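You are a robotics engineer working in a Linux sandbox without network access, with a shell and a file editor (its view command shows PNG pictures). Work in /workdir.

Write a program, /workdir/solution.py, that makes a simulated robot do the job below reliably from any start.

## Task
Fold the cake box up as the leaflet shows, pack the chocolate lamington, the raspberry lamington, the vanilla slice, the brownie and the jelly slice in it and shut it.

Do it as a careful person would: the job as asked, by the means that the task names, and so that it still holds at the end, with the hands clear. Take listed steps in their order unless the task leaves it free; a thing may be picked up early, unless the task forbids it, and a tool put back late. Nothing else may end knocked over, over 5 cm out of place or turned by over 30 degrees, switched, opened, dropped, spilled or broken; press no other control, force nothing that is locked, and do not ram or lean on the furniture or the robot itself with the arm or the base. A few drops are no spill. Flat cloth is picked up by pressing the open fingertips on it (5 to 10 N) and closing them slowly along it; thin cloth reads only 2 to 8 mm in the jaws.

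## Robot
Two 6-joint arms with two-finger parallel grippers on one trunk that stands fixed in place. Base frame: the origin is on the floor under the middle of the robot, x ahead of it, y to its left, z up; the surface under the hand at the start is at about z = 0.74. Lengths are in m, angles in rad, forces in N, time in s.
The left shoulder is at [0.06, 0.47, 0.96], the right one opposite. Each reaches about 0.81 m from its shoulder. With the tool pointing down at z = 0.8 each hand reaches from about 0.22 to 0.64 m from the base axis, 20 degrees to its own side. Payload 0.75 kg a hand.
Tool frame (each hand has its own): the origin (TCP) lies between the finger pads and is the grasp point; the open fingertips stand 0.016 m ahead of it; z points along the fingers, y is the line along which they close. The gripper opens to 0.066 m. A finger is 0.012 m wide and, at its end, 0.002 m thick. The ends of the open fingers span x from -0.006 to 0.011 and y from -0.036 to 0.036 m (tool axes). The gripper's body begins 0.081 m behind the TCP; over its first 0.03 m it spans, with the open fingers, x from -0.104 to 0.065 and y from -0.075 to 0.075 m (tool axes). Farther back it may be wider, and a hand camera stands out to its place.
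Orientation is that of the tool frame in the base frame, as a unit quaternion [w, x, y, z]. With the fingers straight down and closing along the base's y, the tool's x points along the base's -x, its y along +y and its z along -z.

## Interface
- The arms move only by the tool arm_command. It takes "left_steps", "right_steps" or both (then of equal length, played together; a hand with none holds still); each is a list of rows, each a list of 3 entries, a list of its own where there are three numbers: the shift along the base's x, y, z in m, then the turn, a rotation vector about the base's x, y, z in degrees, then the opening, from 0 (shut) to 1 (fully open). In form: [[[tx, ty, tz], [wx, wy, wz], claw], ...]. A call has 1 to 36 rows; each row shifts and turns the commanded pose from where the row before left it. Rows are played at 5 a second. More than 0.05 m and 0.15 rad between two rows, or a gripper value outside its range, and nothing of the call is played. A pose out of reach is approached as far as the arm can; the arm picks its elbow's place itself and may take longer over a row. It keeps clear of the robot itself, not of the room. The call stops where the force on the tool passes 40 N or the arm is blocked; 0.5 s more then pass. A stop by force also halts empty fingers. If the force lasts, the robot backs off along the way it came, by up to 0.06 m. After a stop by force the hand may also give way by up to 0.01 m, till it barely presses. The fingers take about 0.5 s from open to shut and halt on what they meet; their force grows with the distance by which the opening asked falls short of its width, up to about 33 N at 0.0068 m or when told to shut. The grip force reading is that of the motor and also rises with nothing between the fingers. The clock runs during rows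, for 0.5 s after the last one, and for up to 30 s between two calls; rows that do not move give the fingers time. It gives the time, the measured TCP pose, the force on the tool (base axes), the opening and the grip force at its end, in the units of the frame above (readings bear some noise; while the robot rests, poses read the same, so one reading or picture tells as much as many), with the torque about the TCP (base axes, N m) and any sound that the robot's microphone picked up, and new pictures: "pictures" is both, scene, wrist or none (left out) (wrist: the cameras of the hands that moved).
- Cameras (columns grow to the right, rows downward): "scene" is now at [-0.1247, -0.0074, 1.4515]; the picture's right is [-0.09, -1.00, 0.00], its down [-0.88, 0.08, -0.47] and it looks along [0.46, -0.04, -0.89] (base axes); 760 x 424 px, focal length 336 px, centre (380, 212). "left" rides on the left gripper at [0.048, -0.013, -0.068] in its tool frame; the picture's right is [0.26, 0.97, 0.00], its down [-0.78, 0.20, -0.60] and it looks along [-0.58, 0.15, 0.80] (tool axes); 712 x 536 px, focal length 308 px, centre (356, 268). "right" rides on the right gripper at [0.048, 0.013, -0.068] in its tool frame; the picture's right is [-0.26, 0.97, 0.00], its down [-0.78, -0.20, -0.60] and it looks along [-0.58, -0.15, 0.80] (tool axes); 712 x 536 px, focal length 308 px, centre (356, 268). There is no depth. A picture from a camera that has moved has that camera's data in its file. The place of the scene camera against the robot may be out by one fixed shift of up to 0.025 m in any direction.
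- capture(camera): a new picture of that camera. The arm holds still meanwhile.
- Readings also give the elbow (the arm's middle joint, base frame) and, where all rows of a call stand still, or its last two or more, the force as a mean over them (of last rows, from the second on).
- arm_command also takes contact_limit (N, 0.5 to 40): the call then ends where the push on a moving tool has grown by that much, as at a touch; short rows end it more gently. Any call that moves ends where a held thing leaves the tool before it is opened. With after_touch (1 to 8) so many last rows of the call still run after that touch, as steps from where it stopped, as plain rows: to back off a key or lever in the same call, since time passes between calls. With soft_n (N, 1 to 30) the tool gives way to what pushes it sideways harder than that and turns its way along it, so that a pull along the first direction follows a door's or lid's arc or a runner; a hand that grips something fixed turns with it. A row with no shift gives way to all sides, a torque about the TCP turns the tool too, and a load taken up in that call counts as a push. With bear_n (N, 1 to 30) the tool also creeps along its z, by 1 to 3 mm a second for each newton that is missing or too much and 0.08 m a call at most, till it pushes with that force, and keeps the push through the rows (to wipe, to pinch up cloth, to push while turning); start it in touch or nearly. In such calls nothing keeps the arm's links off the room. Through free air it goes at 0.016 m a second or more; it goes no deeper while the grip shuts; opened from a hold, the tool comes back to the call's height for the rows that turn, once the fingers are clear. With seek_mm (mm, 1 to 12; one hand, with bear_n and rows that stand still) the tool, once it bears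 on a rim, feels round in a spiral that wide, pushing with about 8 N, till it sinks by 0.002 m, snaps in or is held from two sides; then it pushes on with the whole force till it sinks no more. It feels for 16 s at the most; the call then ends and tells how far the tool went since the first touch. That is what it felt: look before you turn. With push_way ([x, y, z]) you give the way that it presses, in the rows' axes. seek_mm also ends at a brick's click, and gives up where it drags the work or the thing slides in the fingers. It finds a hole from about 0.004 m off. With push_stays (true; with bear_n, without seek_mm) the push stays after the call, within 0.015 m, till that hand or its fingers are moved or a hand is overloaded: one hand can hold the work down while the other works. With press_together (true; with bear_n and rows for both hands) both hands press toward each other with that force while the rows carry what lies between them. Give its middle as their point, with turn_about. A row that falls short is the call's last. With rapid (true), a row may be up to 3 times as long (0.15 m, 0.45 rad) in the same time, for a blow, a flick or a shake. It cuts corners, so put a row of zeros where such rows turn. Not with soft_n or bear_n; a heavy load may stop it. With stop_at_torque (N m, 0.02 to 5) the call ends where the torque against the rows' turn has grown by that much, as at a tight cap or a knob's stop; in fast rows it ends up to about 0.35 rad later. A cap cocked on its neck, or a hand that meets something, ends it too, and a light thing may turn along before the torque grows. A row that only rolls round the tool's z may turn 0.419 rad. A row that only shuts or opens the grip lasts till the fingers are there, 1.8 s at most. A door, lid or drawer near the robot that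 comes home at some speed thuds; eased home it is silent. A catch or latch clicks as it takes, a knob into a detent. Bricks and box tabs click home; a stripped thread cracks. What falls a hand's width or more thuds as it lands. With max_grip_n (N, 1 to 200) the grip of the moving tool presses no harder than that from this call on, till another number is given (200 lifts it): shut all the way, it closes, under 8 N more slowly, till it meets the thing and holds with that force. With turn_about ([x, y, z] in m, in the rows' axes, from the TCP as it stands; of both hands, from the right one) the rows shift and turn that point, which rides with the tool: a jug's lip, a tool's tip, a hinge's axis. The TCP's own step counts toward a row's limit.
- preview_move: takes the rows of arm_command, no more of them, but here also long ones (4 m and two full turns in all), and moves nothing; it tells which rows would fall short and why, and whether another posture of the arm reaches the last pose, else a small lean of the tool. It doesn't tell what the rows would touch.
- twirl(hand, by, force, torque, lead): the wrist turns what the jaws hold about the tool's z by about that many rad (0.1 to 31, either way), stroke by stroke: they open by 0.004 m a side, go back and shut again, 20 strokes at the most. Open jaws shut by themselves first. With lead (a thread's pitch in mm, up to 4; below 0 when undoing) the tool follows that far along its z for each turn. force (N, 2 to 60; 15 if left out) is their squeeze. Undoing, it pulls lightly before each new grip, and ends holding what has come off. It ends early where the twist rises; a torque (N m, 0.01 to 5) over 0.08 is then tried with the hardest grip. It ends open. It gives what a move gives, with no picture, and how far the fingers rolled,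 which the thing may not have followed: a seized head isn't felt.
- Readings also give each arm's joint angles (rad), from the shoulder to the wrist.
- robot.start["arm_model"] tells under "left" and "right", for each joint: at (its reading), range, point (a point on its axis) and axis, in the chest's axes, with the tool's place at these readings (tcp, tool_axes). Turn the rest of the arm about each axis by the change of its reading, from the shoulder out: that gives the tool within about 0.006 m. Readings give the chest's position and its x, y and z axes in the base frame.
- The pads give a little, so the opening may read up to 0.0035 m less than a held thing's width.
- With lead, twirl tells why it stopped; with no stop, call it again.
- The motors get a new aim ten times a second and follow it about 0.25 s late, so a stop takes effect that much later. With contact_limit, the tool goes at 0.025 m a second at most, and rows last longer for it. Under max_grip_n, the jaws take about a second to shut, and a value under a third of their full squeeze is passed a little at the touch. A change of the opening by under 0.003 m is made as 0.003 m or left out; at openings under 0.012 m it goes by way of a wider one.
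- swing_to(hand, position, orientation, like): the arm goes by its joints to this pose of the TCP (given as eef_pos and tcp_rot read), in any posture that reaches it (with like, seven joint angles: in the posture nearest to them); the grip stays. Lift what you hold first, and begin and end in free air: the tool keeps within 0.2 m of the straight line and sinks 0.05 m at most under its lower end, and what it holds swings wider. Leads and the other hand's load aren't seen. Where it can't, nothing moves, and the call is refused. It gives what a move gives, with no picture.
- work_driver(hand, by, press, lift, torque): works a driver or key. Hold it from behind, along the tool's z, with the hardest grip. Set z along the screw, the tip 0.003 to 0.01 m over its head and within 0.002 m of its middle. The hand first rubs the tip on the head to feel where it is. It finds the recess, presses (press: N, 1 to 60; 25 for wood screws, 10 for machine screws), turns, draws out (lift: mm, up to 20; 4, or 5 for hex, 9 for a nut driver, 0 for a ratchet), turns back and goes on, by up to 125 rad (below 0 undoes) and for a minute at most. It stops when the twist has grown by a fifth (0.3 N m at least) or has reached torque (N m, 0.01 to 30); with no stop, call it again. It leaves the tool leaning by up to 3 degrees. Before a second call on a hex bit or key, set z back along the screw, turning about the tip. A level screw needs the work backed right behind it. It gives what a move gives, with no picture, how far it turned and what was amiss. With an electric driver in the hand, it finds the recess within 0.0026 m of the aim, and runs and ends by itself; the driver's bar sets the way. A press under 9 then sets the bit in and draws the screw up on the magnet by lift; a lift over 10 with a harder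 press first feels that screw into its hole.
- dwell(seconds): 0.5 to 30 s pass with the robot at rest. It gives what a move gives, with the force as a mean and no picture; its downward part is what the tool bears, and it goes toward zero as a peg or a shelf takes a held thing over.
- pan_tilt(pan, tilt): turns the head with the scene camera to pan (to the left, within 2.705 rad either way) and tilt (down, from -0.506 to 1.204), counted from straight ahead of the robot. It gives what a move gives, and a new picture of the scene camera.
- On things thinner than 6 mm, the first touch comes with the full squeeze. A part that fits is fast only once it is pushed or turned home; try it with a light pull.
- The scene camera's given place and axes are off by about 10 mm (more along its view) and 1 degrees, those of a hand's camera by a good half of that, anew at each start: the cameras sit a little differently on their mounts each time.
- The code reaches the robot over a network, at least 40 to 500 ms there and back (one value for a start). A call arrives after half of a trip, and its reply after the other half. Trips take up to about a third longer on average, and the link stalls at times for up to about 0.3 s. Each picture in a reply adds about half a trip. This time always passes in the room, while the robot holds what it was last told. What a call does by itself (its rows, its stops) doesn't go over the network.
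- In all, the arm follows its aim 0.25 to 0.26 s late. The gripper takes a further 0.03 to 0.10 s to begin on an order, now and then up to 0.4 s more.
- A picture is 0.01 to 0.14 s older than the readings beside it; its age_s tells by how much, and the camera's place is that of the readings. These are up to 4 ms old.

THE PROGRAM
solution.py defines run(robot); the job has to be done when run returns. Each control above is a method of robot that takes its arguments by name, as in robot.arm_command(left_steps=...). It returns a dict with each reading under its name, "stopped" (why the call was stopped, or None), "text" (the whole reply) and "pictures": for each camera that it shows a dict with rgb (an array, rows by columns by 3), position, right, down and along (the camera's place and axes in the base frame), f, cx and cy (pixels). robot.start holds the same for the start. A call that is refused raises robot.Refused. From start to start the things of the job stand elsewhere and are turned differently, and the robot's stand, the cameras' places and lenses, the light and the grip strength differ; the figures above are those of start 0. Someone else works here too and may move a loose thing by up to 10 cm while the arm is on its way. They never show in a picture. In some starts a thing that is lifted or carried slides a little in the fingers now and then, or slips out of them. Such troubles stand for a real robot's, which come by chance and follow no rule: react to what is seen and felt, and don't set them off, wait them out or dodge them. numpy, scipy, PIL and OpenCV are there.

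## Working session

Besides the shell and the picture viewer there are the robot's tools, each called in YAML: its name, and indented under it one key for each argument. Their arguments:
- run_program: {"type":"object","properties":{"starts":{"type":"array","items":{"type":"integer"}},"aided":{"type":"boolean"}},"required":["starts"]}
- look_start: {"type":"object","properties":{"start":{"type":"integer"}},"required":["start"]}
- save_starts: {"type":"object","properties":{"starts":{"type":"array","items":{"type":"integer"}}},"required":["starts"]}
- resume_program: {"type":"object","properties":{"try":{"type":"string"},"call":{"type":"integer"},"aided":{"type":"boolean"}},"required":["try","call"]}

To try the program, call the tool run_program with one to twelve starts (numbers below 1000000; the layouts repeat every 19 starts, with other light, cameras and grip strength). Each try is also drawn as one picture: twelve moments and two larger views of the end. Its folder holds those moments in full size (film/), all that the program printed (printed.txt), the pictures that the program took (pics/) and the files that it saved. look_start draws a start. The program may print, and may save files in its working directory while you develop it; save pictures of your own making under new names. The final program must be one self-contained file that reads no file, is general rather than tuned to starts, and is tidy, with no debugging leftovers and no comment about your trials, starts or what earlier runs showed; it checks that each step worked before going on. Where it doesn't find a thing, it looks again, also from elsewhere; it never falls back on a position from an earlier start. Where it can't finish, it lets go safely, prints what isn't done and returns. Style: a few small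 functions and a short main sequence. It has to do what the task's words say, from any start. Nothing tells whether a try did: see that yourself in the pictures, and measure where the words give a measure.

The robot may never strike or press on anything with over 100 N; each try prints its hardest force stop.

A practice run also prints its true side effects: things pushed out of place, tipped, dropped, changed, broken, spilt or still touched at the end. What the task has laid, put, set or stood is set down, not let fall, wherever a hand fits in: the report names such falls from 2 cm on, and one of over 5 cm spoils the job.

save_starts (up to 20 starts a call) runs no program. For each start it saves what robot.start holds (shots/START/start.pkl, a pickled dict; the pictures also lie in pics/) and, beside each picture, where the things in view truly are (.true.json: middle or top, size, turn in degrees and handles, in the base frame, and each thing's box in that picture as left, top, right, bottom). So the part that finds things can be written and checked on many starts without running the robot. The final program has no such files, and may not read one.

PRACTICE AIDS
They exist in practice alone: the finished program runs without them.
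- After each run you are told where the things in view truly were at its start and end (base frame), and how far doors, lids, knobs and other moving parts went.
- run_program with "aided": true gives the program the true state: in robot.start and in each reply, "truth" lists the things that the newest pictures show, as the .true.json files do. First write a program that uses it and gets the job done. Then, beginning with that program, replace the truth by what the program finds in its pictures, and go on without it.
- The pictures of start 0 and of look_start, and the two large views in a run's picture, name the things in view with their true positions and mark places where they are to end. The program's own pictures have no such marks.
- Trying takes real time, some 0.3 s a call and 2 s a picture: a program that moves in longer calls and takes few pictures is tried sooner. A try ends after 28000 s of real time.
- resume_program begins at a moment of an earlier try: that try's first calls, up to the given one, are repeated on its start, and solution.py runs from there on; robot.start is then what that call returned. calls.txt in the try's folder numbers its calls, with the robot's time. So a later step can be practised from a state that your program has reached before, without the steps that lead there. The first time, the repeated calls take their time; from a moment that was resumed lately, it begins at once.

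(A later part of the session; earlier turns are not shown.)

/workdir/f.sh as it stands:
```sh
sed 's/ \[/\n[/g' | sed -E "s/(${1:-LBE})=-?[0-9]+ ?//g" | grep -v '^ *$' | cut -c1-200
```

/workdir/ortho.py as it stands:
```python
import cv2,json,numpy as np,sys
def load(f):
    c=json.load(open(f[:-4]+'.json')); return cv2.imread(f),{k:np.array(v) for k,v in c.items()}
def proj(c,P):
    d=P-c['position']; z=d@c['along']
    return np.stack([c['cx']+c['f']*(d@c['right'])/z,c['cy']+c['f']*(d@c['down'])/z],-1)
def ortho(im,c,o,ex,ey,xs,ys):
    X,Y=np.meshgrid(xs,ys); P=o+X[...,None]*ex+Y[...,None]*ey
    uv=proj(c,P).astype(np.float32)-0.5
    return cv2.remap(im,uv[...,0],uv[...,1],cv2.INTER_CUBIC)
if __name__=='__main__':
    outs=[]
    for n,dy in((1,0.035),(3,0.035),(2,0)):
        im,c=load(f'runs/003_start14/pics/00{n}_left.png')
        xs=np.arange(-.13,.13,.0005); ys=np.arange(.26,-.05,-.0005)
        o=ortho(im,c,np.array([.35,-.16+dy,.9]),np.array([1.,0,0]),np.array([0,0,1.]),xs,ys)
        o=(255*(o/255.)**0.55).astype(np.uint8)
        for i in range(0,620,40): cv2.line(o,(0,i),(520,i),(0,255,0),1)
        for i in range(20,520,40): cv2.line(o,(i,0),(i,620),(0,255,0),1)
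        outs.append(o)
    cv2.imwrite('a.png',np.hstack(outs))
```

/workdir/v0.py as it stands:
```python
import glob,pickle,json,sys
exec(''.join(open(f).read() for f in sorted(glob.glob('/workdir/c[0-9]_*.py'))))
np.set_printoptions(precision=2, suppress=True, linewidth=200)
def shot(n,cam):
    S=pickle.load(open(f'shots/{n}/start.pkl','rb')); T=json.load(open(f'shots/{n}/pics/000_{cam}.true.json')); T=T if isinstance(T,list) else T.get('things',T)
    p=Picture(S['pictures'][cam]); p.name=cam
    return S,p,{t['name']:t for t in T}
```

run_program:
  starts: [0,1,5,8,13,14]
  aided: true

```text
start 0: the program ran to its end; ended at 298 s after 157 calls; force stops 0; side effects: none; picture: runs/059_start0/film.png
truly, at the start (base frame, m): cake box middle [0.381, 0.274, 0.741], turned 20.0 degrees; chocolate lamington middle [0.316, -0.028, 0.764], turned -70.0 degrees; cake box inside top [0.38, 0.276, 0.743], turned 20.0 degrees; raspberry lamington middle [0.343, -0.1, 0.764], turned -70.0 degrees; vanilla slice middle [0.396, 0.002, 0.763], turned -70.0 degrees; brownie middle [0.423, -0.07, 0.762], turned -70.0 degrees; jelly slice middle [0.488, 0.012, 0.763], turned -70.0 degrees; cake box right side middle [0.492, 0.315, 0.741], turned to 0.0 degrees (shut 90.0, open 0.0); cake box back wall middle [0.339, 0.39, 0.741], turned to -0.0 degrees (shut 90.0, open 0.0); cake box right back ear middle [0.45, 0.43, 0.741], turned to 0.0 degrees (shut 90.0, open 0.0); cake box front wall middle [0.423, 0.158, 0.741], turned to -0.0 degrees (shut 90.0, open 0.0); cake box right front ear middle [0.534, 0.199, 0.741], turned to -0.0 degrees (shut 90.0, open 0.0); cake box left side middle [0.27, 0.233, 0.741], turned to 0.0 degrees (shut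 90.0, open 0.0); cake box wall top middle [0.434, 0.13, 0.741], turned to -0.0 degrees (shut 90.0, open 0.0); cake box left back ear middle [0.228, 0.349, 0.741], turned to 0.0 degrees (shut 90.0, open 0.0); cake box inner wall middle [0.444, 0.103, 0.741], turned to -0.0 degrees (shut 90.0, open 0.0)
truly, at the end (base frame, m): cake box middle [0.427, 0.309, 0.742], turned 11.0 degrees; chocolate lamington middle [0.316, -0.028, 0.764], turned -70.0 degrees; cake box inside top [0.427, 0.31, 0.743], turned 11.0 degrees; raspberry lamington middle [0.343, -0.1, 0.764], turned -70.0 degrees; vanilla slice middle [0.396, 0.002, 0.763], turned -70.0 degrees; brownie middle [0.423, -0.07, 0.762], turned -70.0 degrees; jelly slice middle [0.488, 0.012, 0.763], turned -70.0 degrees; cake box left side middle [0.335, 0.29, 0.768], turned to 84.1 degrees (shut 90.0, open 0.0); cake box left front ear middle [0.358, 0.17, 0.768], turned to -2.1 degrees (shut 90.0, open 0.0); cake box left back ear middle [0.31, 0.41, 0.768], turned to -1.0 degrees (shut 90.0, open 0.0); cake box front wall middle [0.451, 0.188, 0.742], turned to 0.0 degrees (shut 90.0, open 0.0); cake box back wall middle [0.403, 0.43, 0.742], turned to -0.0 degrees (shut 90.0, open 0.0); cake box wall top middle [0.457, 0.159, 0.742], turned to 1.0 degrees (shut 90.0, open 0.0); cake box right side middle [0.519, 0.327, 0.768], turned to 85.1 degrees (shut 90.0, open 0.0); cake box inner wall middle [0.463, 0.13, 0.743], turned to 1.3 degrees (shut 90.0, open 0.0); cake box right front ear middle [0.544, 0.207, 0.768], turned to -1.9 degrees (shut 90.0, open 0.0)
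truly, parts that move: cake box right side turns from 90 (shut) to 0 (open) degrees: 0 at the start, -0.1 to 143.4 on the way, 85.1 at the end; cake box back wall turns from 90 (shut) to 0 (open) degrees: -0 at the start, -1.2 to 0.1 on the way, -0 at the end; cake box right back ear turns from 90 (shut) to 0 (open) degrees: 0 at the start, -16.7 to 0.1 on the way, -5.5 at the end; cake box front wall turns from 90 (shut) to 0 (open) degrees: -0 at the start, -0 to 1 on the way, 0 at the end; cake box right front ear turns from 90 (shut) to 0 (open) degrees: -0 at the start, -17.1 to 37 on the way, -1.9 at the end; cake box left side turns from 90 (shut) to 0 (open) degrees: 0 at the start, -0.1 to 140.7 on the way, 84.1 at the end; cake box wall top turns from 90 (shut) to 0 (open) degrees: -0 at the start, -0 to 1.3 on the way, 1 at the end; cake box left back ear turns from 90 (shut) to 0 (open) degrees: 0 at the start, -12.6 to 0.9 on the way, -1 at the end
03:25:08
RS=85 LS=84 RFE=-2 LFE=-2 RBE=-6 real 297 cpu 11 calls 157

start 1: the program ran to its end; ended at 115 s after 68 calls; force stops 0; side effects: slice box on the floor; picture: runs/059_start1/film.png
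truly, at the start (base frame, m): cake box middle [0.421, 0.373, 0.741], turned 8.0 degrees; chocolate lamington middle [0.385, -0.116, 0.764], turned -11.0 degrees; cake box inside top [0.42, 0.375, 0.743], turned 8.0 degrees; raspberry lamington middle [0.46, -0.13, 0.764], turned -11.0 degrees; vanilla slice middle [0.4, -0.032, 0.763], turned -11.0 degrees; brownie middle [0.476, -0.047, 0.762], turned -11.0 degrees; jelly slice middle [0.439, 0.052, 0.763], turned -11.0 degrees; cake box left front ear middle [0.321, 0.235, 0.741], turned to -0.0 degrees (shut 90.0, open 0.0); cake box wall top middle [0.442, 0.222, 0.741], turned to -0.0 degrees (shut 90.0, open 0.0); cake box front wall middle [0.438, 0.251, 0.741], turned to -0.0 degrees (shut 90.0, open 0.0); cake box inner wall middle [0.447, 0.193, 0.741], turned to -0.0 degrees (shut 90.0, open 0.0); cake box left side middle [0.304, 0.357, 0.741], turned to 0.0 degrees (shut 90.0, open 0.0); cake box right front ear middle [0.555, 0.269, 0.741], turned to -0.0 degrees (shut 90.0, open 0.0); cake box right side middle [0.538, 0.39, 0.741], turned to 0.0 degrees (shut 90.0, open 0.0); cake board middle [0.438, -0.039, 0.745], turned -11.0 degrees; cake box left back ear middle [0.286, 0.478, 0.741], turned to 0.0 degrees (shut 90.0, open 0.0)
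truly, at the end (base frame, m): chocolate lamington middle [0.385, -0.116, 0.764], turned -11.0 degrees; raspberry lamington middle [0.46, -0.13, 0.764], turned -11.0 degrees; vanilla slice middle [0.4, -0.032, 0.763], turned -11.0 degrees; brownie middle [0.476, -0.047, 0.762], turned -11.0 degrees; jelly slice middle [0.439, 0.052, 0.763], turned -11.0 degrees; cake board middle [0.438, -0.039, 0.745], turned -11.0 degrees
truly, parts that move: cake box left front ear turns from 90 (shut) to 0 (open) degrees: -0 at the start, -0 to -0 on the way, 0 at the end; cake box wall top turns from 90 (shut) to 0 (open) degrees: -0 at the start, -0 to 1.4 on the way, 1.3 at the end; cake box front wall turns from 90 (shut) to 0 (open) degrees: -0 at the start, -4.1 to -0 on the way, -4.1 at the end; cake box inner wall turns from 90 (shut) to 0 (open) degrees: -0 at the start, -0 to 0.3 on the way, 0.3 at the end; cake box left side turns from 90 (shut) to 0 (open) degrees: 0 at the start, 0 to 0.1 on the way, 0.1 at the end; cake box right front ear turns from 90 (shut) to 0 (open) degrees: -0 at the start, -0.8 to 37.5 on the way, -0.8 at the end; cake box right side turns from 90 (shut) to 0 (open) degrees: 0 at the start, -0.1 to 53.7 on the way, 24.6 at the end; cake box left back ear turns from 90 (shut) to 0 (open) degrees: 0 at the start, 0 to 0 on the way, 0 at the end
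03:25:09
FAILED the way of the left hand is blocked
RS=25 FW=-4 real 123 cpu 8 calls 68

start 5: the program ran to its end; ended at 306 s after 165 calls; force stops 0; side effects: none; picture: runs/059_start5/film.png
truly, at the start (base frame, m): cake box middle [0.461, 0.304, 0.741], turned -14.0 degrees; chocolate lamington middle [0.418, -0.237, 0.764], turned 27.0 degrees; cake box inside top [0.461, 0.306, 0.743], turned -14.0 degrees; raspberry lamington middle [0.486, -0.202, 0.764], turned 27.0 degrees; vanilla slice middle [0.379, -0.162, 0.763], turned 27.0 degrees; brownie middle [0.447, -0.126, 0.762], turned 27.0 degrees; jelly slice middle [0.358, -0.071, 0.763], turned 27.0 degrees; cake board middle [0.413, -0.144, 0.745], turned 27.0 degrees; cake box left front ear middle [0.316, 0.215, 0.741], turned to -0.0 degrees (shut 90.0, open 0.0); cake box inner wall middle [0.416, 0.128, 0.741], turned to -0.0 degrees (shut 90.0, open 0.0); cake box wall top middle [0.423, 0.156, 0.741], turned to -0.0 degrees (shut 90.0, open 0.0); cake box front wall middle [0.43, 0.185, 0.741], turned to -0.0 degrees (shut 90.0, open 0.0); cake box left side middle [0.347, 0.334, 0.741], turned to 0.0 degrees (shut 90.0, open 0.0); cake box right front ear middle [0.545, 0.156, 0.741], turned to -0.0 degrees (shut 90.0, open 0.0); cake box right side middle [0.575, 0.275, 0.741], turned to 0.0 degrees (shut 90.0, open 0.0)
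truly, at the end (base frame, m): cake box middle [0.407, 0.306, 0.742], turned 9.0 degrees; chocolate lamington middle [0.418, -0.237, 0.764], turned 27.0 degrees; cake box inside top [0.406, 0.308, 0.743], turned 9.0 degrees; raspberry lamington middle [0.486, -0.202, 0.764], turned 27.0 degrees; vanilla slice middle [0.379, -0.162, 0.763], turned 27.0 degrees; brownie middle [0.447, -0.126, 0.762], turned 27.0 degrees; jelly slice middle [0.358, -0.071, 0.763], turned 27.0 degrees; cake box left side middle [0.315, 0.291, 0.768], turned to 86.6 degrees (shut 90.0, open 0.0); cake box left front ear middle [0.334, 0.17, 0.768], turned to -2.8 degrees (shut 90.0, open 0.0); cake box left back ear middle [0.29, 0.411, 0.768], turned to -8.9 degrees (shut 90.0, open 0.0); cake box front wall middle [0.427, 0.184, 0.742], turned to 0.0 degrees (shut 90.0, open 0.0); cake box back wall middle [0.386, 0.428, 0.742], turned to 0.0 degrees (shut 90.0, open 0.0); cake box right side middle [0.499, 0.322, 0.768], turned to 84.6 degrees (shut 90.0, open 0.0); cake box wall top middle [0.432, 0.155, 0.742], turned to 0.4 degrees (shut 90.0, open 0.0); cake box inner wall middle [0.437, 0.126, 0.742], turned to 1.1 degrees (shut 90.0, open 0.0); cake box right front ear middle [0.521, 0.201, 0.768], turned to -1.9 degrees (shut 90.0, open 0.0)
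truly, parts that move: cake box left front ear turns from 90 (shut) to 0 (open) degrees: -0 at the start, -20.8 to 36.4 on the way, -2.8 at the end; cake box inner wall turns from 90 (shut) to 0 (open) degrees: -0 at the start, -0 to 1.4 on the way, 1.1 at the end; cake box wall top turns from 90 (shut) to 0 (open) degrees: -0 at the start, -0 to 1.2 on the way, 0.4 at the end; cake box front wall turns from 90 (shut) to 0 (open) degrees: -0 at the start, -0 to 0.9 on the way, 0 at the end; cake box left side turns from 90 (shut) to 0 (open) degrees: 0 at the start, -0.1 to 145 on the way, 86.6 at the end; cake box right front ear turns from 90 (shut) to 0 (open) degrees: -0 at the start, -14.5 to 36.6 on the way, -1.9 at the end; cake box right side turns from 90 (shut) to 0 (open) degrees: 0 at the start, -0.1 to 142.4 on the way, 84.6 at the end; cake box left lid wing turns from 90 (shut) to 0 (open) degrees: 0 at the start, 0 to 0 on the way, 0 at the end
03:24:55
RS=85 LS=87 RFE=-2 LFE=-3 LBE=-9 real 310 cpu 12 calls 165

start 8: the program ran to its end; ended at 315 s after 172 calls; force stops 0; side effects: none; picture: runs/059_start8/film.png
truly, at the start (base frame, m): cake box middle [0.381, 0.265, 0.741], turned -4.0 degrees; chocolate lamington middle [0.304, -0.041, 0.764], turned -103.0 degrees; cake box inside top [0.381, 0.266, 0.743], turned -4.0 degrees; raspberry lamington middle [0.286, -0.116, 0.764], turned -103.0 degrees; vanilla slice middle [0.387, -0.06, 0.763], turned -103.0 degrees; brownie middle [0.369, -0.135, 0.762], turned -103.0 degrees; jelly slice middle [0.469, -0.104, 0.763], turned -103.0 degrees; cake box wall top middle [0.369, 0.112, 0.741], turned to -0.0 degrees (shut 90.0, open 0.0); cake box front wall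 middle [0.371, 0.142, 0.741], turned to -0.0 degrees (shut 90.0, open 0.0); cake box inner wall middle [0.367, 0.082, 0.741], turned to -0.0 degrees (shut 90.0, open 0.0); cake box left front ear middle [0.253, 0.151, 0.741], turned to -0.0 degrees (shut 90.0, open 0.0); cake board middle [0.378, -0.097, 0.745], turned -103.0 degrees; cake box right front ear middle [0.489, 0.133, 0.741], turned to -0.0 degrees (shut 90.0, open 0.0); cake box left side middle [0.263, 0.274, 0.741], turned to 0.0 degrees (shut 90.0, open 0.0); cake box right side middle [0.498, 0.255, 0.741], turned to 0.0 degrees (shut 90.0, open 0.0); cake box back wall middle [0.39, 0.387, 0.741], turned to -0.0 degrees (shut 90.0, open 0.0)
truly, at the end (base frame, m): cake box middle [0.427, 0.281, 0.742], turned 5.0 degrees; chocolate lamington middle [0.304, -0.041, 0.764], turned -103.0 degrees; cake box inside top [0.427, 0.283, 0.743], turned 5.0 degrees; raspberry lamington middle [0.286, -0.116, 0.764], turned -103.0 degrees; vanilla slice middle [0.387, -0.06, 0.763], turned -103.0 degrees; brownie middle [0.369, -0.135, 0.762], turned -103.0 degrees; jelly slice middle [0.469, -0.104, 0.763], turned -103.0 degrees; cake box left side middle [0.334, 0.272, 0.768], turned to 85.7 degrees (shut 90.0, open 0.0); cake box left front ear middle [0.345, 0.15, 0.768], turned to -2.0 degrees (shut 90.0, open 0.0); cake box left back ear middle [0.319, 0.394, 0.768], turned to -5.9 degrees (shut 90.0, open 0.0); cake box front wall middle [0.439, 0.158, 0.742], turned to 0.1 degrees (shut 90.0, open 0.0); cake box back wall middle [0.415, 0.404, 0.742], turned to -0.1 degrees (shut 90.0, open 0.0); cake box wall top middle [0.442, 0.129, 0.742], turned to 0.9 degrees (shut 90.0, open 0.0); cake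 box right side middle [0.521, 0.29, 0.768], turned to 84.9 degrees (shut 90.0, open 0.0); cake box inner wall middle [0.444, 0.099, 0.743], turned to 1.3 degrees (shut 90.0, open 0.0); cake box right front ear middle [0.533, 0.168, 0.768], turned to -1.9 degrees (shut 90.0, open 0.0)
truly, parts that move: cake box wall top turns from 90 (shut) to 0 (open) degrees: -0 at the start, -0.1 to 1.3 on the way, 0.9 at the end; cake box front wall turns from 90 (shut) to 0 (open) degrees: -0 at the start, -0.3 to 1 on the way, 0.1 at the end; cake box inner wall turns from 90 (shut) to 0 (open) degrees: -0 at the start, -0 to 1.4 on the way, 1.3 at the end; cake box left front ear turns from 90 (shut) to 0 (open) degrees: -0 at the start, -17.5 to 36.9 on the way, -2 at the end; cake box right front ear turns from 90 (shut) to 0 (open) degrees: -0 at the start, -16 to 36.7 on the way, -1.9 at the end; cake box left side turns from 90 (shut) to 0 (open) degrees: 0 at the start, -0.1 to 143.6 on the way, 85.7 at the end; cake box right side turns from 90 (shut) to 0 (open) degrees: 0 at the start, -0.1 to 143 on the way, 84.9 at the end; cake box back wall turns from 90 (shut) to 0 (open) degrees: -0 at the start, -0.7 to -0 on the way, -0.1 at the end
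03:24:55
RS=85 LS=86 RFE=-2 LFE=-2 LBE=-6 real 316 cpu 12 calls 172

start 13: the program ran to its end; ended at 321 s after 163 calls; force stops 0; side effects: none; picture: runs/059_start13/film.png
truly, at the start (base frame, m): cake box middle [0.43, 0.323, 0.741], turned -15.0 degrees; chocolate lamington middle [0.491, -0.108, 0.764], turned 53.0 degrees; cake box inside top [0.43, 0.325, 0.743], turned -15.0 degrees; raspberry lamington middle [0.538, -0.046, 0.764], turned 53.0 degrees; vanilla slice middle [0.424, -0.056, 0.763], turned 53.0 degrees; brownie middle [0.47, 0.005, 0.762], turned 53.0 degrees; jelly slice middle [0.366, 0.017, 0.763], turned 53.0 degrees; cake box left side middle [0.315, 0.354, 0.741], turned to 0.0 degrees (shut 90.0, open 0.0); cake box front wall middle [0.398, 0.204, 0.741], turned to -0.0 degrees (shut 90.0, open 0.0); cake box left front ear middle [0.284, 0.236, 0.741], turned to -0.0 degrees (shut 90.0, open 0.0); cake box wall top middle [0.39, 0.175, 0.741], turned to -0.0 degrees (shut 90.0, open 0.0); cake box inner wall middle [0.382, 0.147, 0.741], turned to -0.0 degrees (shut 90.0, open 0.0); cake box back wall middle [0.461, 0.443, 0.741], turned to -0.0 degrees (shut 90.0, open 0.0); cake box right side middle [0.544, 0.293, 0.741], turned to 0.0 degrees (shut 90.0, open 0.0); cake box left back ear middle [0.347, 0.472, 0.741], turned to 0.0 degrees (shut 90.0, open 0.0); cake box right front ear middle [0.512, 0.175, 0.741], turned to -0.0 degrees (shut 90.0, open 0.0)
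truly, at the end (base frame, m): cake box middle [0.427, 0.359, 0.742], turned 16.0 degrees; chocolate lamington middle [0.491, -0.114, 0.764], turned 57.0 degrees; cake box inside top [0.426, 0.36, 0.743], turned 16.0 degrees; raspberry lamington middle [0.533, -0.049, 0.764], turned 57.0 degrees; vanilla slice middle [0.42, -0.067, 0.763], turned 57.0 degrees; brownie middle [0.463, -0.003, 0.762], turned 57.0 degrees; jelly slice middle [0.358, 0.002, 0.763], turned 57.0 degrees; cake box left side middle [0.337, 0.333, 0.768], turned to 85.9 degrees (shut 90.0, open 0.0); cake box left front ear middle [0.369, 0.215, 0.768], turned to -2.9 degrees (shut 90.0, open 0.0); cake box left back ear middle [0.299, 0.45, 0.768], turned to -9.1 degrees (shut 90.0, open 0.0); cake box front wall middle [0.46, 0.24, 0.742], turned to 0.2 degrees (shut 90.0, open 0.0); cake box back wall middle [0.393, 0.477, 0.742], turned to -0.0 degrees (shut 90.0, open 0.0); cake box right side middle [0.517, 0.384, 0.768], turned to 85.3 degrees (shut 90.0, open 0.0); cake box wall top middle [0.468, 0.211, 0.742], turned to 1.1 degrees (shut 90.0, open 0.0); cake box inner wall middle [0.476, 0.183, 0.743], turned to 1.1 degrees (shut 90.0, open 0.0); cake box right front ear middle [0.551, 0.266, 0.768], turned to -1.9 degrees (shut 90.0, open 0.0)
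truly, parts that move: cake box left side turns from 90 (shut) to 0 (open) degrees: 0 at the start, -0.1 to 143.7 on the way, 85.9 at the end; cake box front wall turns from 90 (shut) to 0 (open) degrees: -0 at the start, -0.1 to 0.9 on the way, 0.2 at the end; cake box left front ear turns from 90 (shut) to 0 (open) degrees: -0 at the start, -21.2 to 36.8 on the way, -2.9 at the end; cake box wall top turns from 90 (shut) to 0 (open) degrees: -0 at the start, -0 to 1.2 on the way, 1.1 at the end; cake box inner wall turns from 90 (shut) to 0 (open) degrees: -0 at the start, -0 to 1.4 on the way, 1.1 at the end; cake box back wall turns from 90 (shut) to 0 (open) degrees: -0 at the start, -0.4 to 0.7 on the way, -0 at the end; cake box right side turns from 90 (shut) to 0 (open) degrees: 0 at the start, -0.1 to 143.6 on the way, 85.3 at the end; cake box left back ear turns from 90 (shut) to 0 (open) degrees: 0 at the start, -21 to 0.8 on the way, -9.1 at the end
03:24:56
RS=85 LS=86 RFE=-2 LFE=-3 RBE=-6 LBE=-9 real 329 cpu 14 calls 163

start 14: the program ran to its end; ended at 277 s after 153 calls; force stops 0; side effects: none; picture: runs/059_start14/film.png
truly, at the start (base frame, m): cake box middle [0.388, 0.159, 0.741], turned 10.0 degrees; chocolate lamington middle [0.528, -0.206, 0.764], turned 105.0 degrees; cake box inside top [0.387, 0.161, 0.743], turned 10.0 degrees; raspberry lamington middle [0.509, -0.132, 0.764], turned 105.0 degrees; vanilla slice middle [0.446, -0.228, 0.763], turned 105.0 degrees; brownie middle [0.426, -0.153, 0.762], turned 105.0 degrees; jelly slice middle [0.353, -0.229, 0.763], turned 105.0 degrees; cake board middle [0.436, -0.191, 0.745], turned 105.0 degrees; cake box inner wall middle [0.42, -0.02, 0.741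], turned to -0.0 degrees (shut 90.0, open 0.0); cake box left side middle [0.271, 0.138, 0.741], turned to 0.0 degrees (shut 90.0, open 0.0); cake box left front ear middle [0.293, 0.018, 0.741], turned to -0.0 degrees (shut 90.0, open 0.0); cake box wall top middle [0.415, 0.008, 0.741], turned to -0.0 degrees (shut 90.0, open 0.0); cake box front wall middle [0.41, 0.038, 0.741], turned to -0.0 degrees (shut 90.0, open 0.0); cake box left back ear middle [0.25, 0.259, 0.741], turned to 0.0 degrees (shut 90.0, open 0.0); cake box back wall middle [0.366, 0.28, 0.741], turned to -0.0 degrees (shut 90.0, open 0.0); cake box right front ear middle [0.526, 0.06, 0.741], turned to -0.0 degrees (shut 90.0, open 0.0)
truly, at the end (base frame, m): cake box middle [0.423, 0.299, 0.742], turned 8.0 degrees; chocolate lamington middle [0.528, -0.206, 0.764], turned 105.0 degrees; cake box inside top [0.423, 0.3, 0.743], turned 8.0 degrees; raspberry lamington middle [0.509, -0.132, 0.764], turned 105.0 degrees; vanilla slice middle [0.446, -0.228, 0.763], turned 105.0 degrees; brownie middle [0.426, -0.153, 0.762], turned 105.0 degrees; jelly slice middle [0.353, -0.229, 0.763], turned 105.0 degrees; cake box left side middle [0.331, 0.285, 0.768], turned to 85.7 degrees (shut 90.0, open 0.0); cake box left front ear middle [0.347, 0.164, 0.768], turned to -2.1 degrees (shut 90.0, open 0.0); cake box left back ear middle [0.31, 0.406, 0.768], turned to -5.5 degrees (shut 90.0, open 0.0); cake box front wall middle [0.441, 0.177, 0.742], turned to 0.1 degrees (shut 90.0, open 0.0); cake box back wall middle [0.406, 0.421, 0.742], turned to -0.2 degrees (shut 90.0, open 0.0); cake box wall top middle [0.445, 0.147, 0.742], turned to 0.8 degrees (shut 90.0, open 0.0); cake box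 right side middle [0.516, 0.312, 0.768], turned to 84.0 degrees (shut 90.0, open 0.0); cake box inner wall middle [0.449, 0.118, 0.743], turned to 1.1 degrees (shut 90.0, open 0.0); cake box right front ear middle [0.535, 0.191, 0.768], turned to -1.9 degrees (shut 90.0, open 0.0)
truly, parts that move: cake box inner wall turns from 90 (shut) to 0 (open) degrees: -0 at the start, -0 to 1.4 on the way, 1.1 at the end; cake box left side turns from 90 (shut) to 0 (open) degrees: 0 at the start, -0.2 to 143.6 on the way, 85.7 at the end; cake box left front ear turns from 90 (shut) to 0 (open) degrees: -0 at the start, -17.5 to 37.7 on the way, -2.1 at the end; cake box wall top turns from 90 (shut) to 0 (open) degrees: -0 at the start, -0 to 1.2 on the way, 0.8 at the end; cake box front wall turns from 90 (shut) to 0 (open) degrees: -0 at the start, -0.2 to 1 on the way, 0.1 at the end; cake box left back ear turns from 90 (shut) to 0 (open) degrees: 0 at the start, -16.9 to 0.7 on the way, -5.5 at the end; cake box back wall turns from 90 (shut) to 0 (open) degrees: -0 at the start, -0.6 to 0.6 on the way, -0.2 at the end; cake box right front ear turns from 90 (shut) to 0 (open) degrees: -0 at the start, -12.4 to 35.8 on the way, -1.9 at the end
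03:24:56
RS=84 LS=86 RFE=-2 LFE=-2 LBE=-6 real 278 cpu 10 calls 153
```

```bash
cd /workdir; cat > r.sh <<'E'
# usage: r.sh run start [filter] [width]
d=runs/$(printf %03d $1)_start$2; cat $d/log.txt $d/printed.txt | sh f.sh "${3:-XX}" | cut -c1-${4:-170}
E
sh r.sh 59 1; ls runs/059_start1 runs/059_start1/pics
```

```text
STEP locate () 1
 <4 s0.84 b-16,20 y1> <6 l0.93 b-3,7 y0>
STEP put_up_side ('right side',) 6
arrange
[424.6 366.7] ->
[355. 330.] 8
['right front ear', 0] 2
 <8 s0.82 b-3,7 y0> <9 l0.99 b-3,6 y0>
[15](-0,-1,1 w66 g0 F5,-2,25 b-3,6,-1 y0 )
[16](-87,-33,1 w66 g0 F9,1,13 b-87,-22,-1 y-4 )
 <18 s0.91 b-5,5 y0> <19 l0.97 b-6,4 y0>arranged
[-7.  -0.3  0.   0.  -0.  -3.9]
 <21 s0.91 b-6,4 y0> <22 l0.97 b-2,-2 y0> <27 l0.95 b-2,-2 y0>pinch 
[32](60,-4,-2 w65 g0 F1,5,28 b-2,-2,0 y0 ) L4.8 T-0.74 n 3 
[36](60,-4,-2 w66 g0 F2,4,26 b-2,-2,0 y0 ) L2.4 T0.04
[37](59,-4,-2 w64 g7 F4,6,27 b-2,-2,0 y0 )
[38](45,-5,33 w62 g5 F-4,-1,26 b-2,-2,0 y0 RFE=38) 
[39] left OOR: row 1 (row 1: the arm can't take that pose from this posture; short by 0.0 m and 0.052 rad)
judge 150:14 138:12 138:16
 <42 s0.91 l0.93 b-3,-2 y1 RFE=14~14> <44 s0.90 b-3,-3 y1> <45 l0.88 b-3,-3 y1>edge 
[53](27,-126,1 w66 g0 F-3,2,1 b4,-8,0 y2 RFE=8)
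[54](26,-126,1 w46 g23 F-2,1,1 b-2,-6,0 y-0 )
[55](12,-126,19 w46 g22 F-0,-2,10 b-4,-4,0 y1 RS=53 RFE=2)
[57](21,-125,12 w46 g23 F-2,3,5 b-3,0,0 y-0 RS=26)judge -47:26,14 -80:18,14 -77:4,16 -15:42,15
 <61 s0.87 l0.65 b-21,-4 y-1 RS=25~42 RFE=-1~15 FW=-4~-1>ASTRAY
[62] heard: thud
 <63 s0.78 b-215,192 y-163 RS=25~45 RFE=-1~15 FW=-4~-1> <65 l0.81 b-211,187 y-164 RS=25~47 RFE=-1~15>
STEP put_up_side ('right side',) 65
arrange
[127.5 154.4] ->
[370. 210.] -3
['right front ear', 0] -30
[66] left OOR: row 5 (row 5: the arm would meet the robot's body; short by 0.023 m and 0.0 rad)
[67] left OOR: row 3 (row 3: the arm would meet the robot's body; short by 0.015 m and 0.0 rad)
[68] left OOR: row 3 (row 3: the arm would meet the robot's body; short by 0.01 m and 0.0 rad)
03:25:09
FAILED the way of the left hand is blocked
RS=25 FW=-4 real 123 cpu 8 calls 68
runs/059_start1:
calls.txt
film
film.png
log.txt
looks.pkl
pics
printed.txt
see_004_scene.jpg
see_006_left.jpg
see_008_scene.jpg
see_009_left.jpg
see_018_scene.jpg
see_019_left.jpg
see_021_scene.jpg
see_022_left.jpg
see_027_left.jpg
see_041_scene.jpg
see_042_left.jpg
see_044_scene.jpg
see_045_left.jpg
see_060_scene.jpg
see_061_left.jpg
see_063_scene.jpg
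see_065_left.jpg
solution.py
states.pkl

runs/059_start1/pics:
000_left.json
000_left.png
000_right.json
000_right.png
000_scene.json
000_scene.png
001_scene.json
001_scene.png
005_scene.json
005_scene.png
007_left.json
007_left.png
010_scene.json
010_scene.png
011_left.json
011_left.png
022_scene.json
022_scene.png
023_left.json
023_left.png
025_scene.json
025_scene.png
026_left.json
026_left.png
031_left.json
031_left.png
049_scene.json
049_scene.png
050_left.json
050_left.png
052_scene.json
052_scene.png
053_left.json
053_left.png
072_scene.json
072_scene.png
073_left.json
073_left.png
076_scene.json
076_scene.png
079_left.json
079_left.png
```

View /workdir/runs/059_start1/film.png

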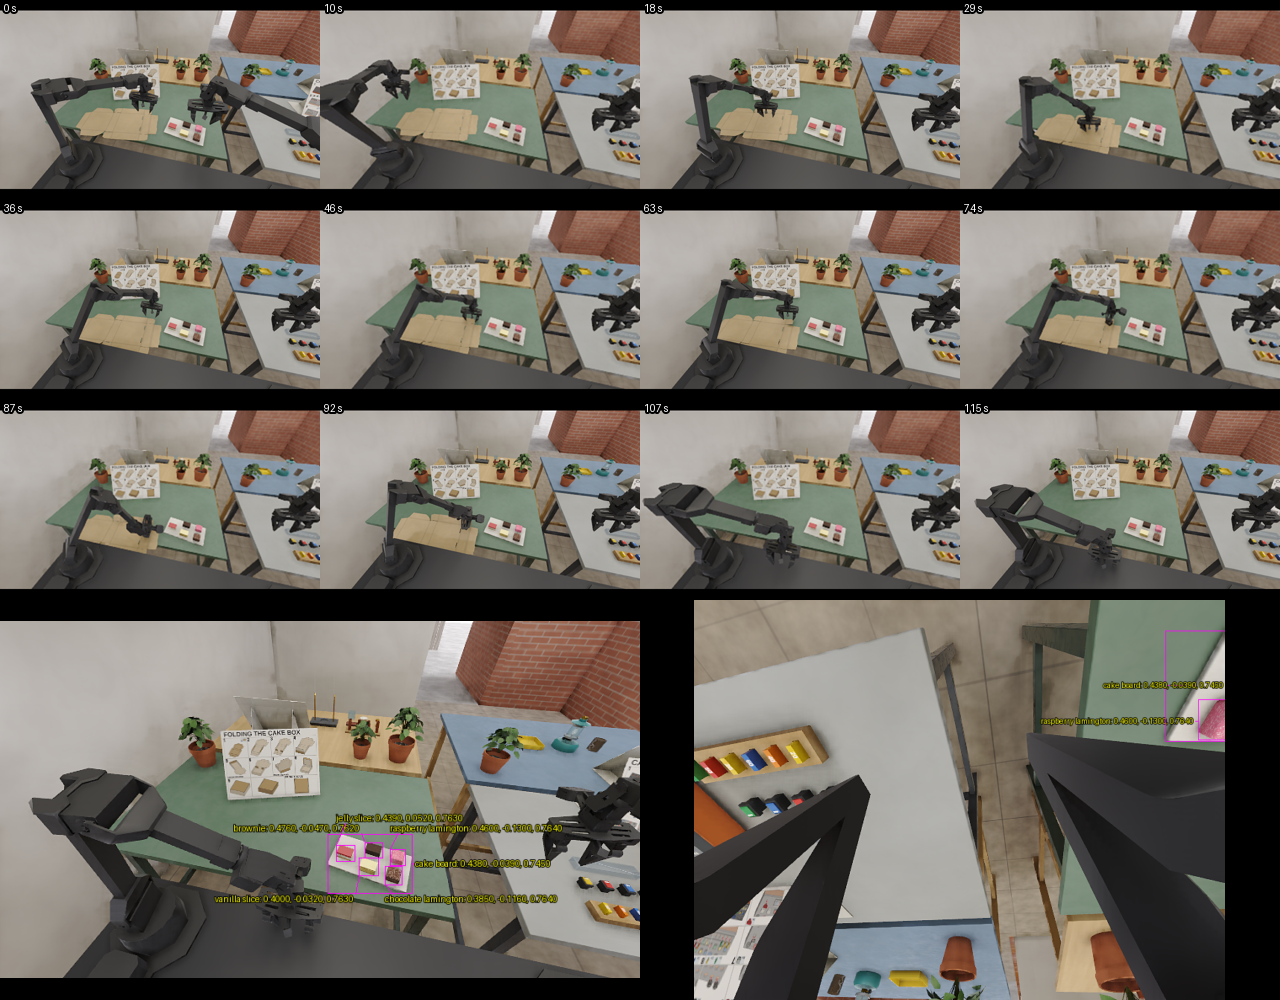

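```bash
cd /workdir; python3 -c "
import cv2,numpy as np
d='runs/059_start1/'
a=[cv2.imread(d+f) for f in ('see_004_scene.jpg','see_044_scene.jpg','see_060_scene.jpg')]
a=[cv2.resize(i[100:400,0:480],None,fx=1.3,fy=1.3) for i in a]
b=cv2.resize(cv2.imread(d+'see_061_left.jpg'),a[0].shape[1::-1])
cv2.imwrite('a.png',np.vstack([np.hstack(a[:2]),np.hstack([a[2],b])]))"; for s in 0 5 8 13 14; do echo == $s; grep -aoE "STEP[^)]*\) [0-9]+|arrange.*|judge [^<]*" runs/059_start$s/log.txt | cut -c1-150; done
```

```text
== 0
STEP locate () 1
STEP put_up_side ('right side',) 6
arrange [376.  264.9] -> [355. 300.] 20 ['right front ear', 0] 10
arranged [-5.   8.1 -0.  -0.   0.  -1. ]
judge 243:14 220:10 231:17
judge 231:25,11 214:23,11 206:21,11 213:29,11
judge 209:87 199:85 6:60 150:4
STEP put_up_side ('left side',) 83
arrange [350.7 329.8] -> [430. 300.] 8 ['left front ear', 0] 6
arranged [1.1 1.6 0.  0.  0.  0.4]
judge 388:13 395:9 375:15
judge 236:26,10 207:17,11 181:9,15 236:34,8
judge 276:86 220:61 209:48 198:45
== 5
STEP locate () 1
STEP put_up_side ('right side',) 6
arrange [466.3 292.9] -> [325. 210.] -16 ['right front ear', 0] 6
arranged [-15.5   4.    0.   -0.    0.   -8.5]
arranged [-0.7 -2.2  0.   0.  -0.  -9.2]
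judge 223:13 214:9 212:15
judge 118:26,9 112:22,9 84:9,16 121:35,9
judge 182:85 179:84 -3:60 -64:22
STEP put_up_side ('left side',) 91
arrange [333. 215.] -> [430. 300.] 8 ['left front ear', 0] 8
arranged [ 1.6 -3.3  0.   0.  -0.  -1.6]
judge 405:10 396:5 393:14
judge 236:27,8 219:17,10 177:7,12 238:33,6
judge 240:88 198:67 168:48 154:41
== 8
STEP locate () 1
STEP put_up_side ('right side',) 6
arrange [374.3 267.3] -> [374.3 267.3] -4 ['right front ear', 0] 6
judge 372:12 364:9 362:16
judge 327:23,9 301:20,9 277:16,9 315:29,9
judge 294:85 295:83 124:64 217:-1
STEP put_up_side ('left side',) 65
arrange [378.4 267.8] -> [445. 270.] 8 ['left back ear', 0] 10
arranged [-0.7  1.3  0.   0.  -0.  -1.2]
judge 360:9 354:5 355:17
judge 285:4,2 284:2,2 299:1,2 269:6,3
STEP put_up_side ('left side',) 112
arrange [435.4 277.1] -> [435.4 277.1] 5 ['left front ear', 0] 7
judge 371:13 381:8 372:16
judge 298:27,9 269:18,11 187:6,11 265:36,7
judge 275:85 261:70 234:50 221:45
== 13
STEP locate () 1
STEP put_up_side ('right side',) 6
arrange [423.1 326.3] -> [295. 300.] -14 ['right front ear', 0] -15
arranged [29.9 15.9  0.   0.  -0.  14. ]
arranged [ 1.9  7.   0.   0.  -0.  18.4]
judge 210:12 205:9 215:15
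judge 175:25,12 151:21,12 119:13,14 166:35,12
judge 148:86 145:83 21:56 -32:18
STEP put_up_side ('left side',) 91
arrange [296.1 313.5] -> [430. 360.] 16 ['left front ear', 0] 3
arranged [ 1.  -0.4  0.   0.  -0.  -0.1]
judge 397:13 387:8 402:15
judge 242:26,12 222:19,14 169:4,17 243:33,10
judge 299:87 232:68 193:50 184:39
== 14
STEP locate () 1
STEP put_up_side ('right side',) 6
arrange [383.4 159.5] -> [355. 300.] 11 ['right front ear', 0] 10
arranged [ 8.1 -9.5  0.  -0.   0.  -1.4]
judge 240:12 238:9 256:15
judge 176:26,12 164:23,12 154:20,12 174:32,12
judge 160:85 134:83 83:68 89:2
STEP put_up_side ('left side',) 80
arrange [369.2 303.3] -> [430. 300.] 8 ['left front ear', 0] 7
arranged [-0.7 -0.3  0.  -0.   0.  -0.2]
judge 404:13 394:9 402:15
judge 303:27,12 281:21,14 220:4,16 298:34,9
judge 289:85 231:62 236:49 230:45
```

View /workdir/a.png

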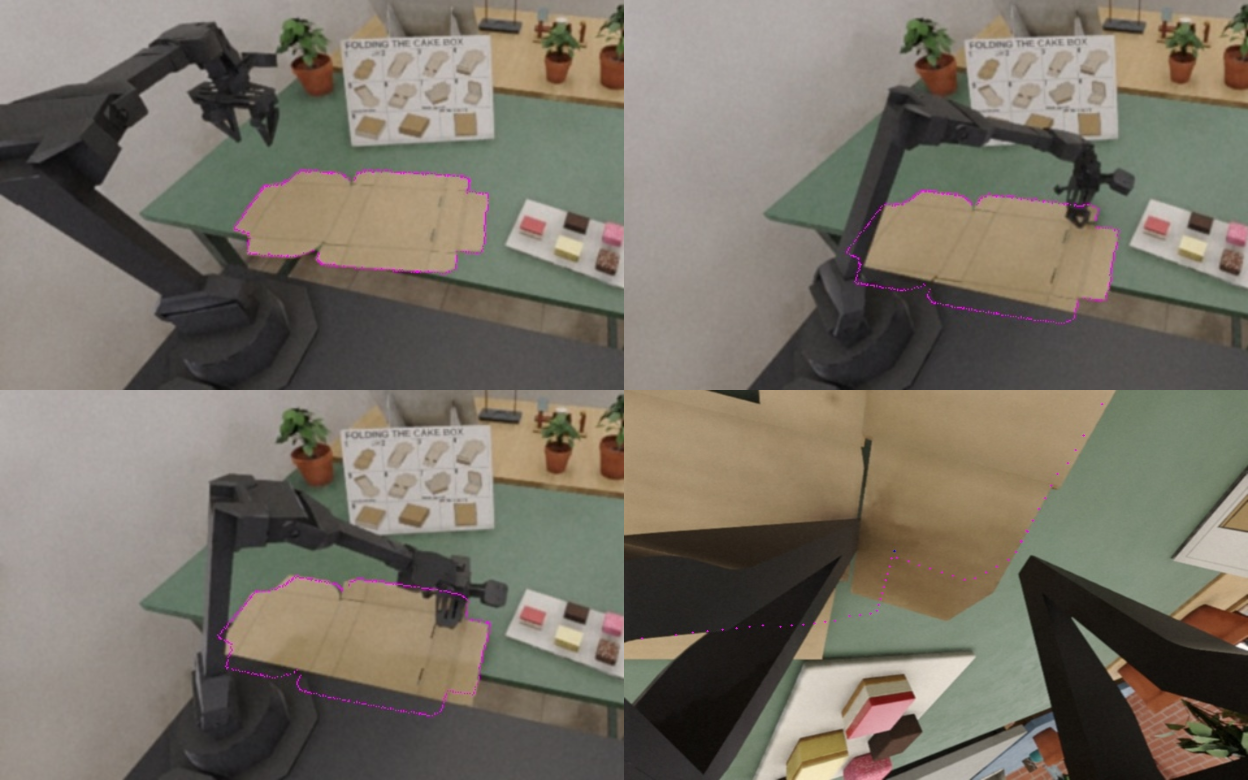

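```bash
cd /workdir; cat p3.py | head -40; cat maps.py | head -30; ls shots | tr '\n' ' '; ls shots/1
```

```text
exec(open('p0.py').read())
class Stop(Exception): pass
def approach(*a,**k): raise Stop
take=approach
def go(f,*a):
    t=time.time()
    try: f(rig,*a)
    except Stop: pass
    rig.cpu=max(rig.cpu,time.time()-t)
def say(*a,**k):
    if a[0]=='arrange': print(f'{a[3][0]:.0f},{a[3][1]:.0f},{a[4]}' if norm(a[1]-a[3])>1 else '=',str(a[5]).replace(' ','').replace("'",'').replace('ear','').replace('right','').replace('left','')+a[6],end=' ')
def S(**k):
    for c in CREASES:
        if SHORT[c] in k: rig.x[ANGLES][CREASES.index(c)]=k[SHORT[c]]
for n in map(int,sys.argv[1:]):
    rig=layout(n,None,{}); rig.cpu=0; print(n,end=': ')
    S0,p,T=shot(n,'scene'); b=rig.x[BOX][[0,1,5]].copy(); rig.x[BOX][[0,1,5]]=420,250,0; keep=rig.x.copy(),rig.P.copy(); rig.search(p); print((rig.x[BOX][[0,1,5]]-b).round(),'%.2f'%rig.agreement(p),end=' '); rig.x,rig.P=keep; rig.x[BOX][[0,1,5]]=b
    go(put_up_side,'right side'); S(RS=82); go(put_up_side,'left side'); S(LS=82); print('|',end='')
    go(fold_ear,'right front ear'); S(RFE=83); go(fold_ear,'left front ear'); S(LFE=83); print('|',end='')
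    go(tip_over,'front wall'); S(FW=50); go(crease_top); S(FW=90,WT=79,IW=101,RS=90,LS=90); print('|',end='')
    go(fold_ear,'right back ear'); S(RBE=83); go(fold_ear,'left back ear'); S(LBE=83); go(tip_over,'back wall',84); S(BW=26); print('|',end='')
    go(fold_flap,'right lid wing'); S(RW=95); go(fold_flap,'lid flap'); S(FL=66); go(fold_flap,'left lid wing'); print('%.0fs'%rig.cpu)
import cv2,json,numpy as np
from ortho import *
outs=[]
for n in range(19):
    im,c=load(f'shots/{n}/pics/000_scene.png')
    s=0.003
    ys=np.arange(.8,-.45,-s); xs=np.arange(.85,.13,-s)
    o=ortho(im,c,np.array([0,0,.74]),np.array([0,1.,0]),np.array([1.,0,0]),ys,xs)
    px=lambda x,y:(int((.8-y)/s),int((.85-x)/s))
    for r,col in((.6,(0,255,0)),(.74,(0,255,255))):
        cv2.circle(o,px(.06,-.47),int(r/s),col,1)
    cv2.circle(o,px(.06,.47),int(.6/s),(255,128,0),1)
    cv2.putText(o,str(n),(5,20),0,.7,(0,0,255),2)
    outs.append(o)
outs.append(o*0)
cv2.imwrite('a.png',np.vstack([np.hstack(outs[i:i+4]) for i in range(0,20,4)]))
0 1 10 11 12 13 14 15 16 17 18 2 3 4 5 6 7 8 9 pics
start.pkl
```

```bash
cd /workdir; cat p0.py; python3 - <<'E'
import cv2,json,numpy as np
from ortho import *
outs=[]
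for n in range(19):
    im,c=load(f'shots/{n}/pics/000_scene.png')
    s=0.0035
    ys=np.arange(.85,-.35,-s); xs=np.arange(.75,.13,-s)
    o=ortho(im,c,np.array([0,0,.74]),np.array([0,1.,0]),np.array([1.,0,0]),ys,xs)
    px=lambda x,y:(int((.85-y)/s),int((.75-x)/s))
    for x in (.2,.3): cv2.line(o,px(x,.85),px(x,-.35),(0,255,255),1)
    for y in (0,.3,.6): cv2.line(o,px(.13,y),px(.17,y),(0,255,255),1)
    cv2.putText(o,str(n),(5,20),0,.7,(0,0,255),2)
    outs.append(o)
outs.append(o*0)
cv2.imwrite('a.png',np.vstack([np.hstack(outs[i:i+4]) for i in range(0,20,4)]))
E
```

```text
exec(open('sim.py').read()); exec(open('v0.py').read())
import time
LEVEL=1
def say(*a,level=1,**k):
    if level<=LEVEL: print(*a,**k)
DONE=dict(RS=88,LS=88,RFE=90,LFE=90,FW=90,WT=90,IW=90,RBE=88,LBE=88,BW=26,FL=100,RW=98,LW=98)
def layout(n,box=None,sets=DONE):
    S,p,T=shot(n,'scene')
    class R: start=S
    rig=Rig(R); rig.views=[p]
    # a picture without the hands: paint the robot as table, except next to the leaflet
    p.colour=p.colour.copy(); d=cv2.dilate((p.colour[...,2]<-.6).astype(np.uint8),np.ones((7,7))); d[int(p.project(p.given,np.array([270.,0,0]))[0][1]):]=0
    p.colour=np.dstack([(cv2.inpaint(np.clip(128+60*p.colour[...,i],0,255).astype(np.uint8),d,3,cv2.INPAINT_TELEA)-128.)/60 for i in range(3)])
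    p0=shot(n,'scene')[1]
    c=np.mean([1000*np.array(T[k]['centre'][:2])-find(p0,p.given,k,shift(450,-100,10),330)[:2,3] for k in SLOTS],0); rig.x[LOCAL['scene']][:2]=c
    for k in LOOKS: rig.places[k]=find(p0,rig.camera(p),k,shift(450,-100,10*(k!='board')),330)
    b=T['cake box']; rig.x[BOX][[0,1,5]]=box or (*(1000*np.array(b['centre'][:2])),b['yaw'])
    rig.x[ANGLES]=[sets.get(SHORT[c],0) for c in CREASES]; rig.A=lambda:''; rig.look=lambda *a:None
    return rig
def shove(rig,T): rig.x[BOX][[0,1,5]]=*T[:2,3],heading(T[:3,0])
drag=shove
```

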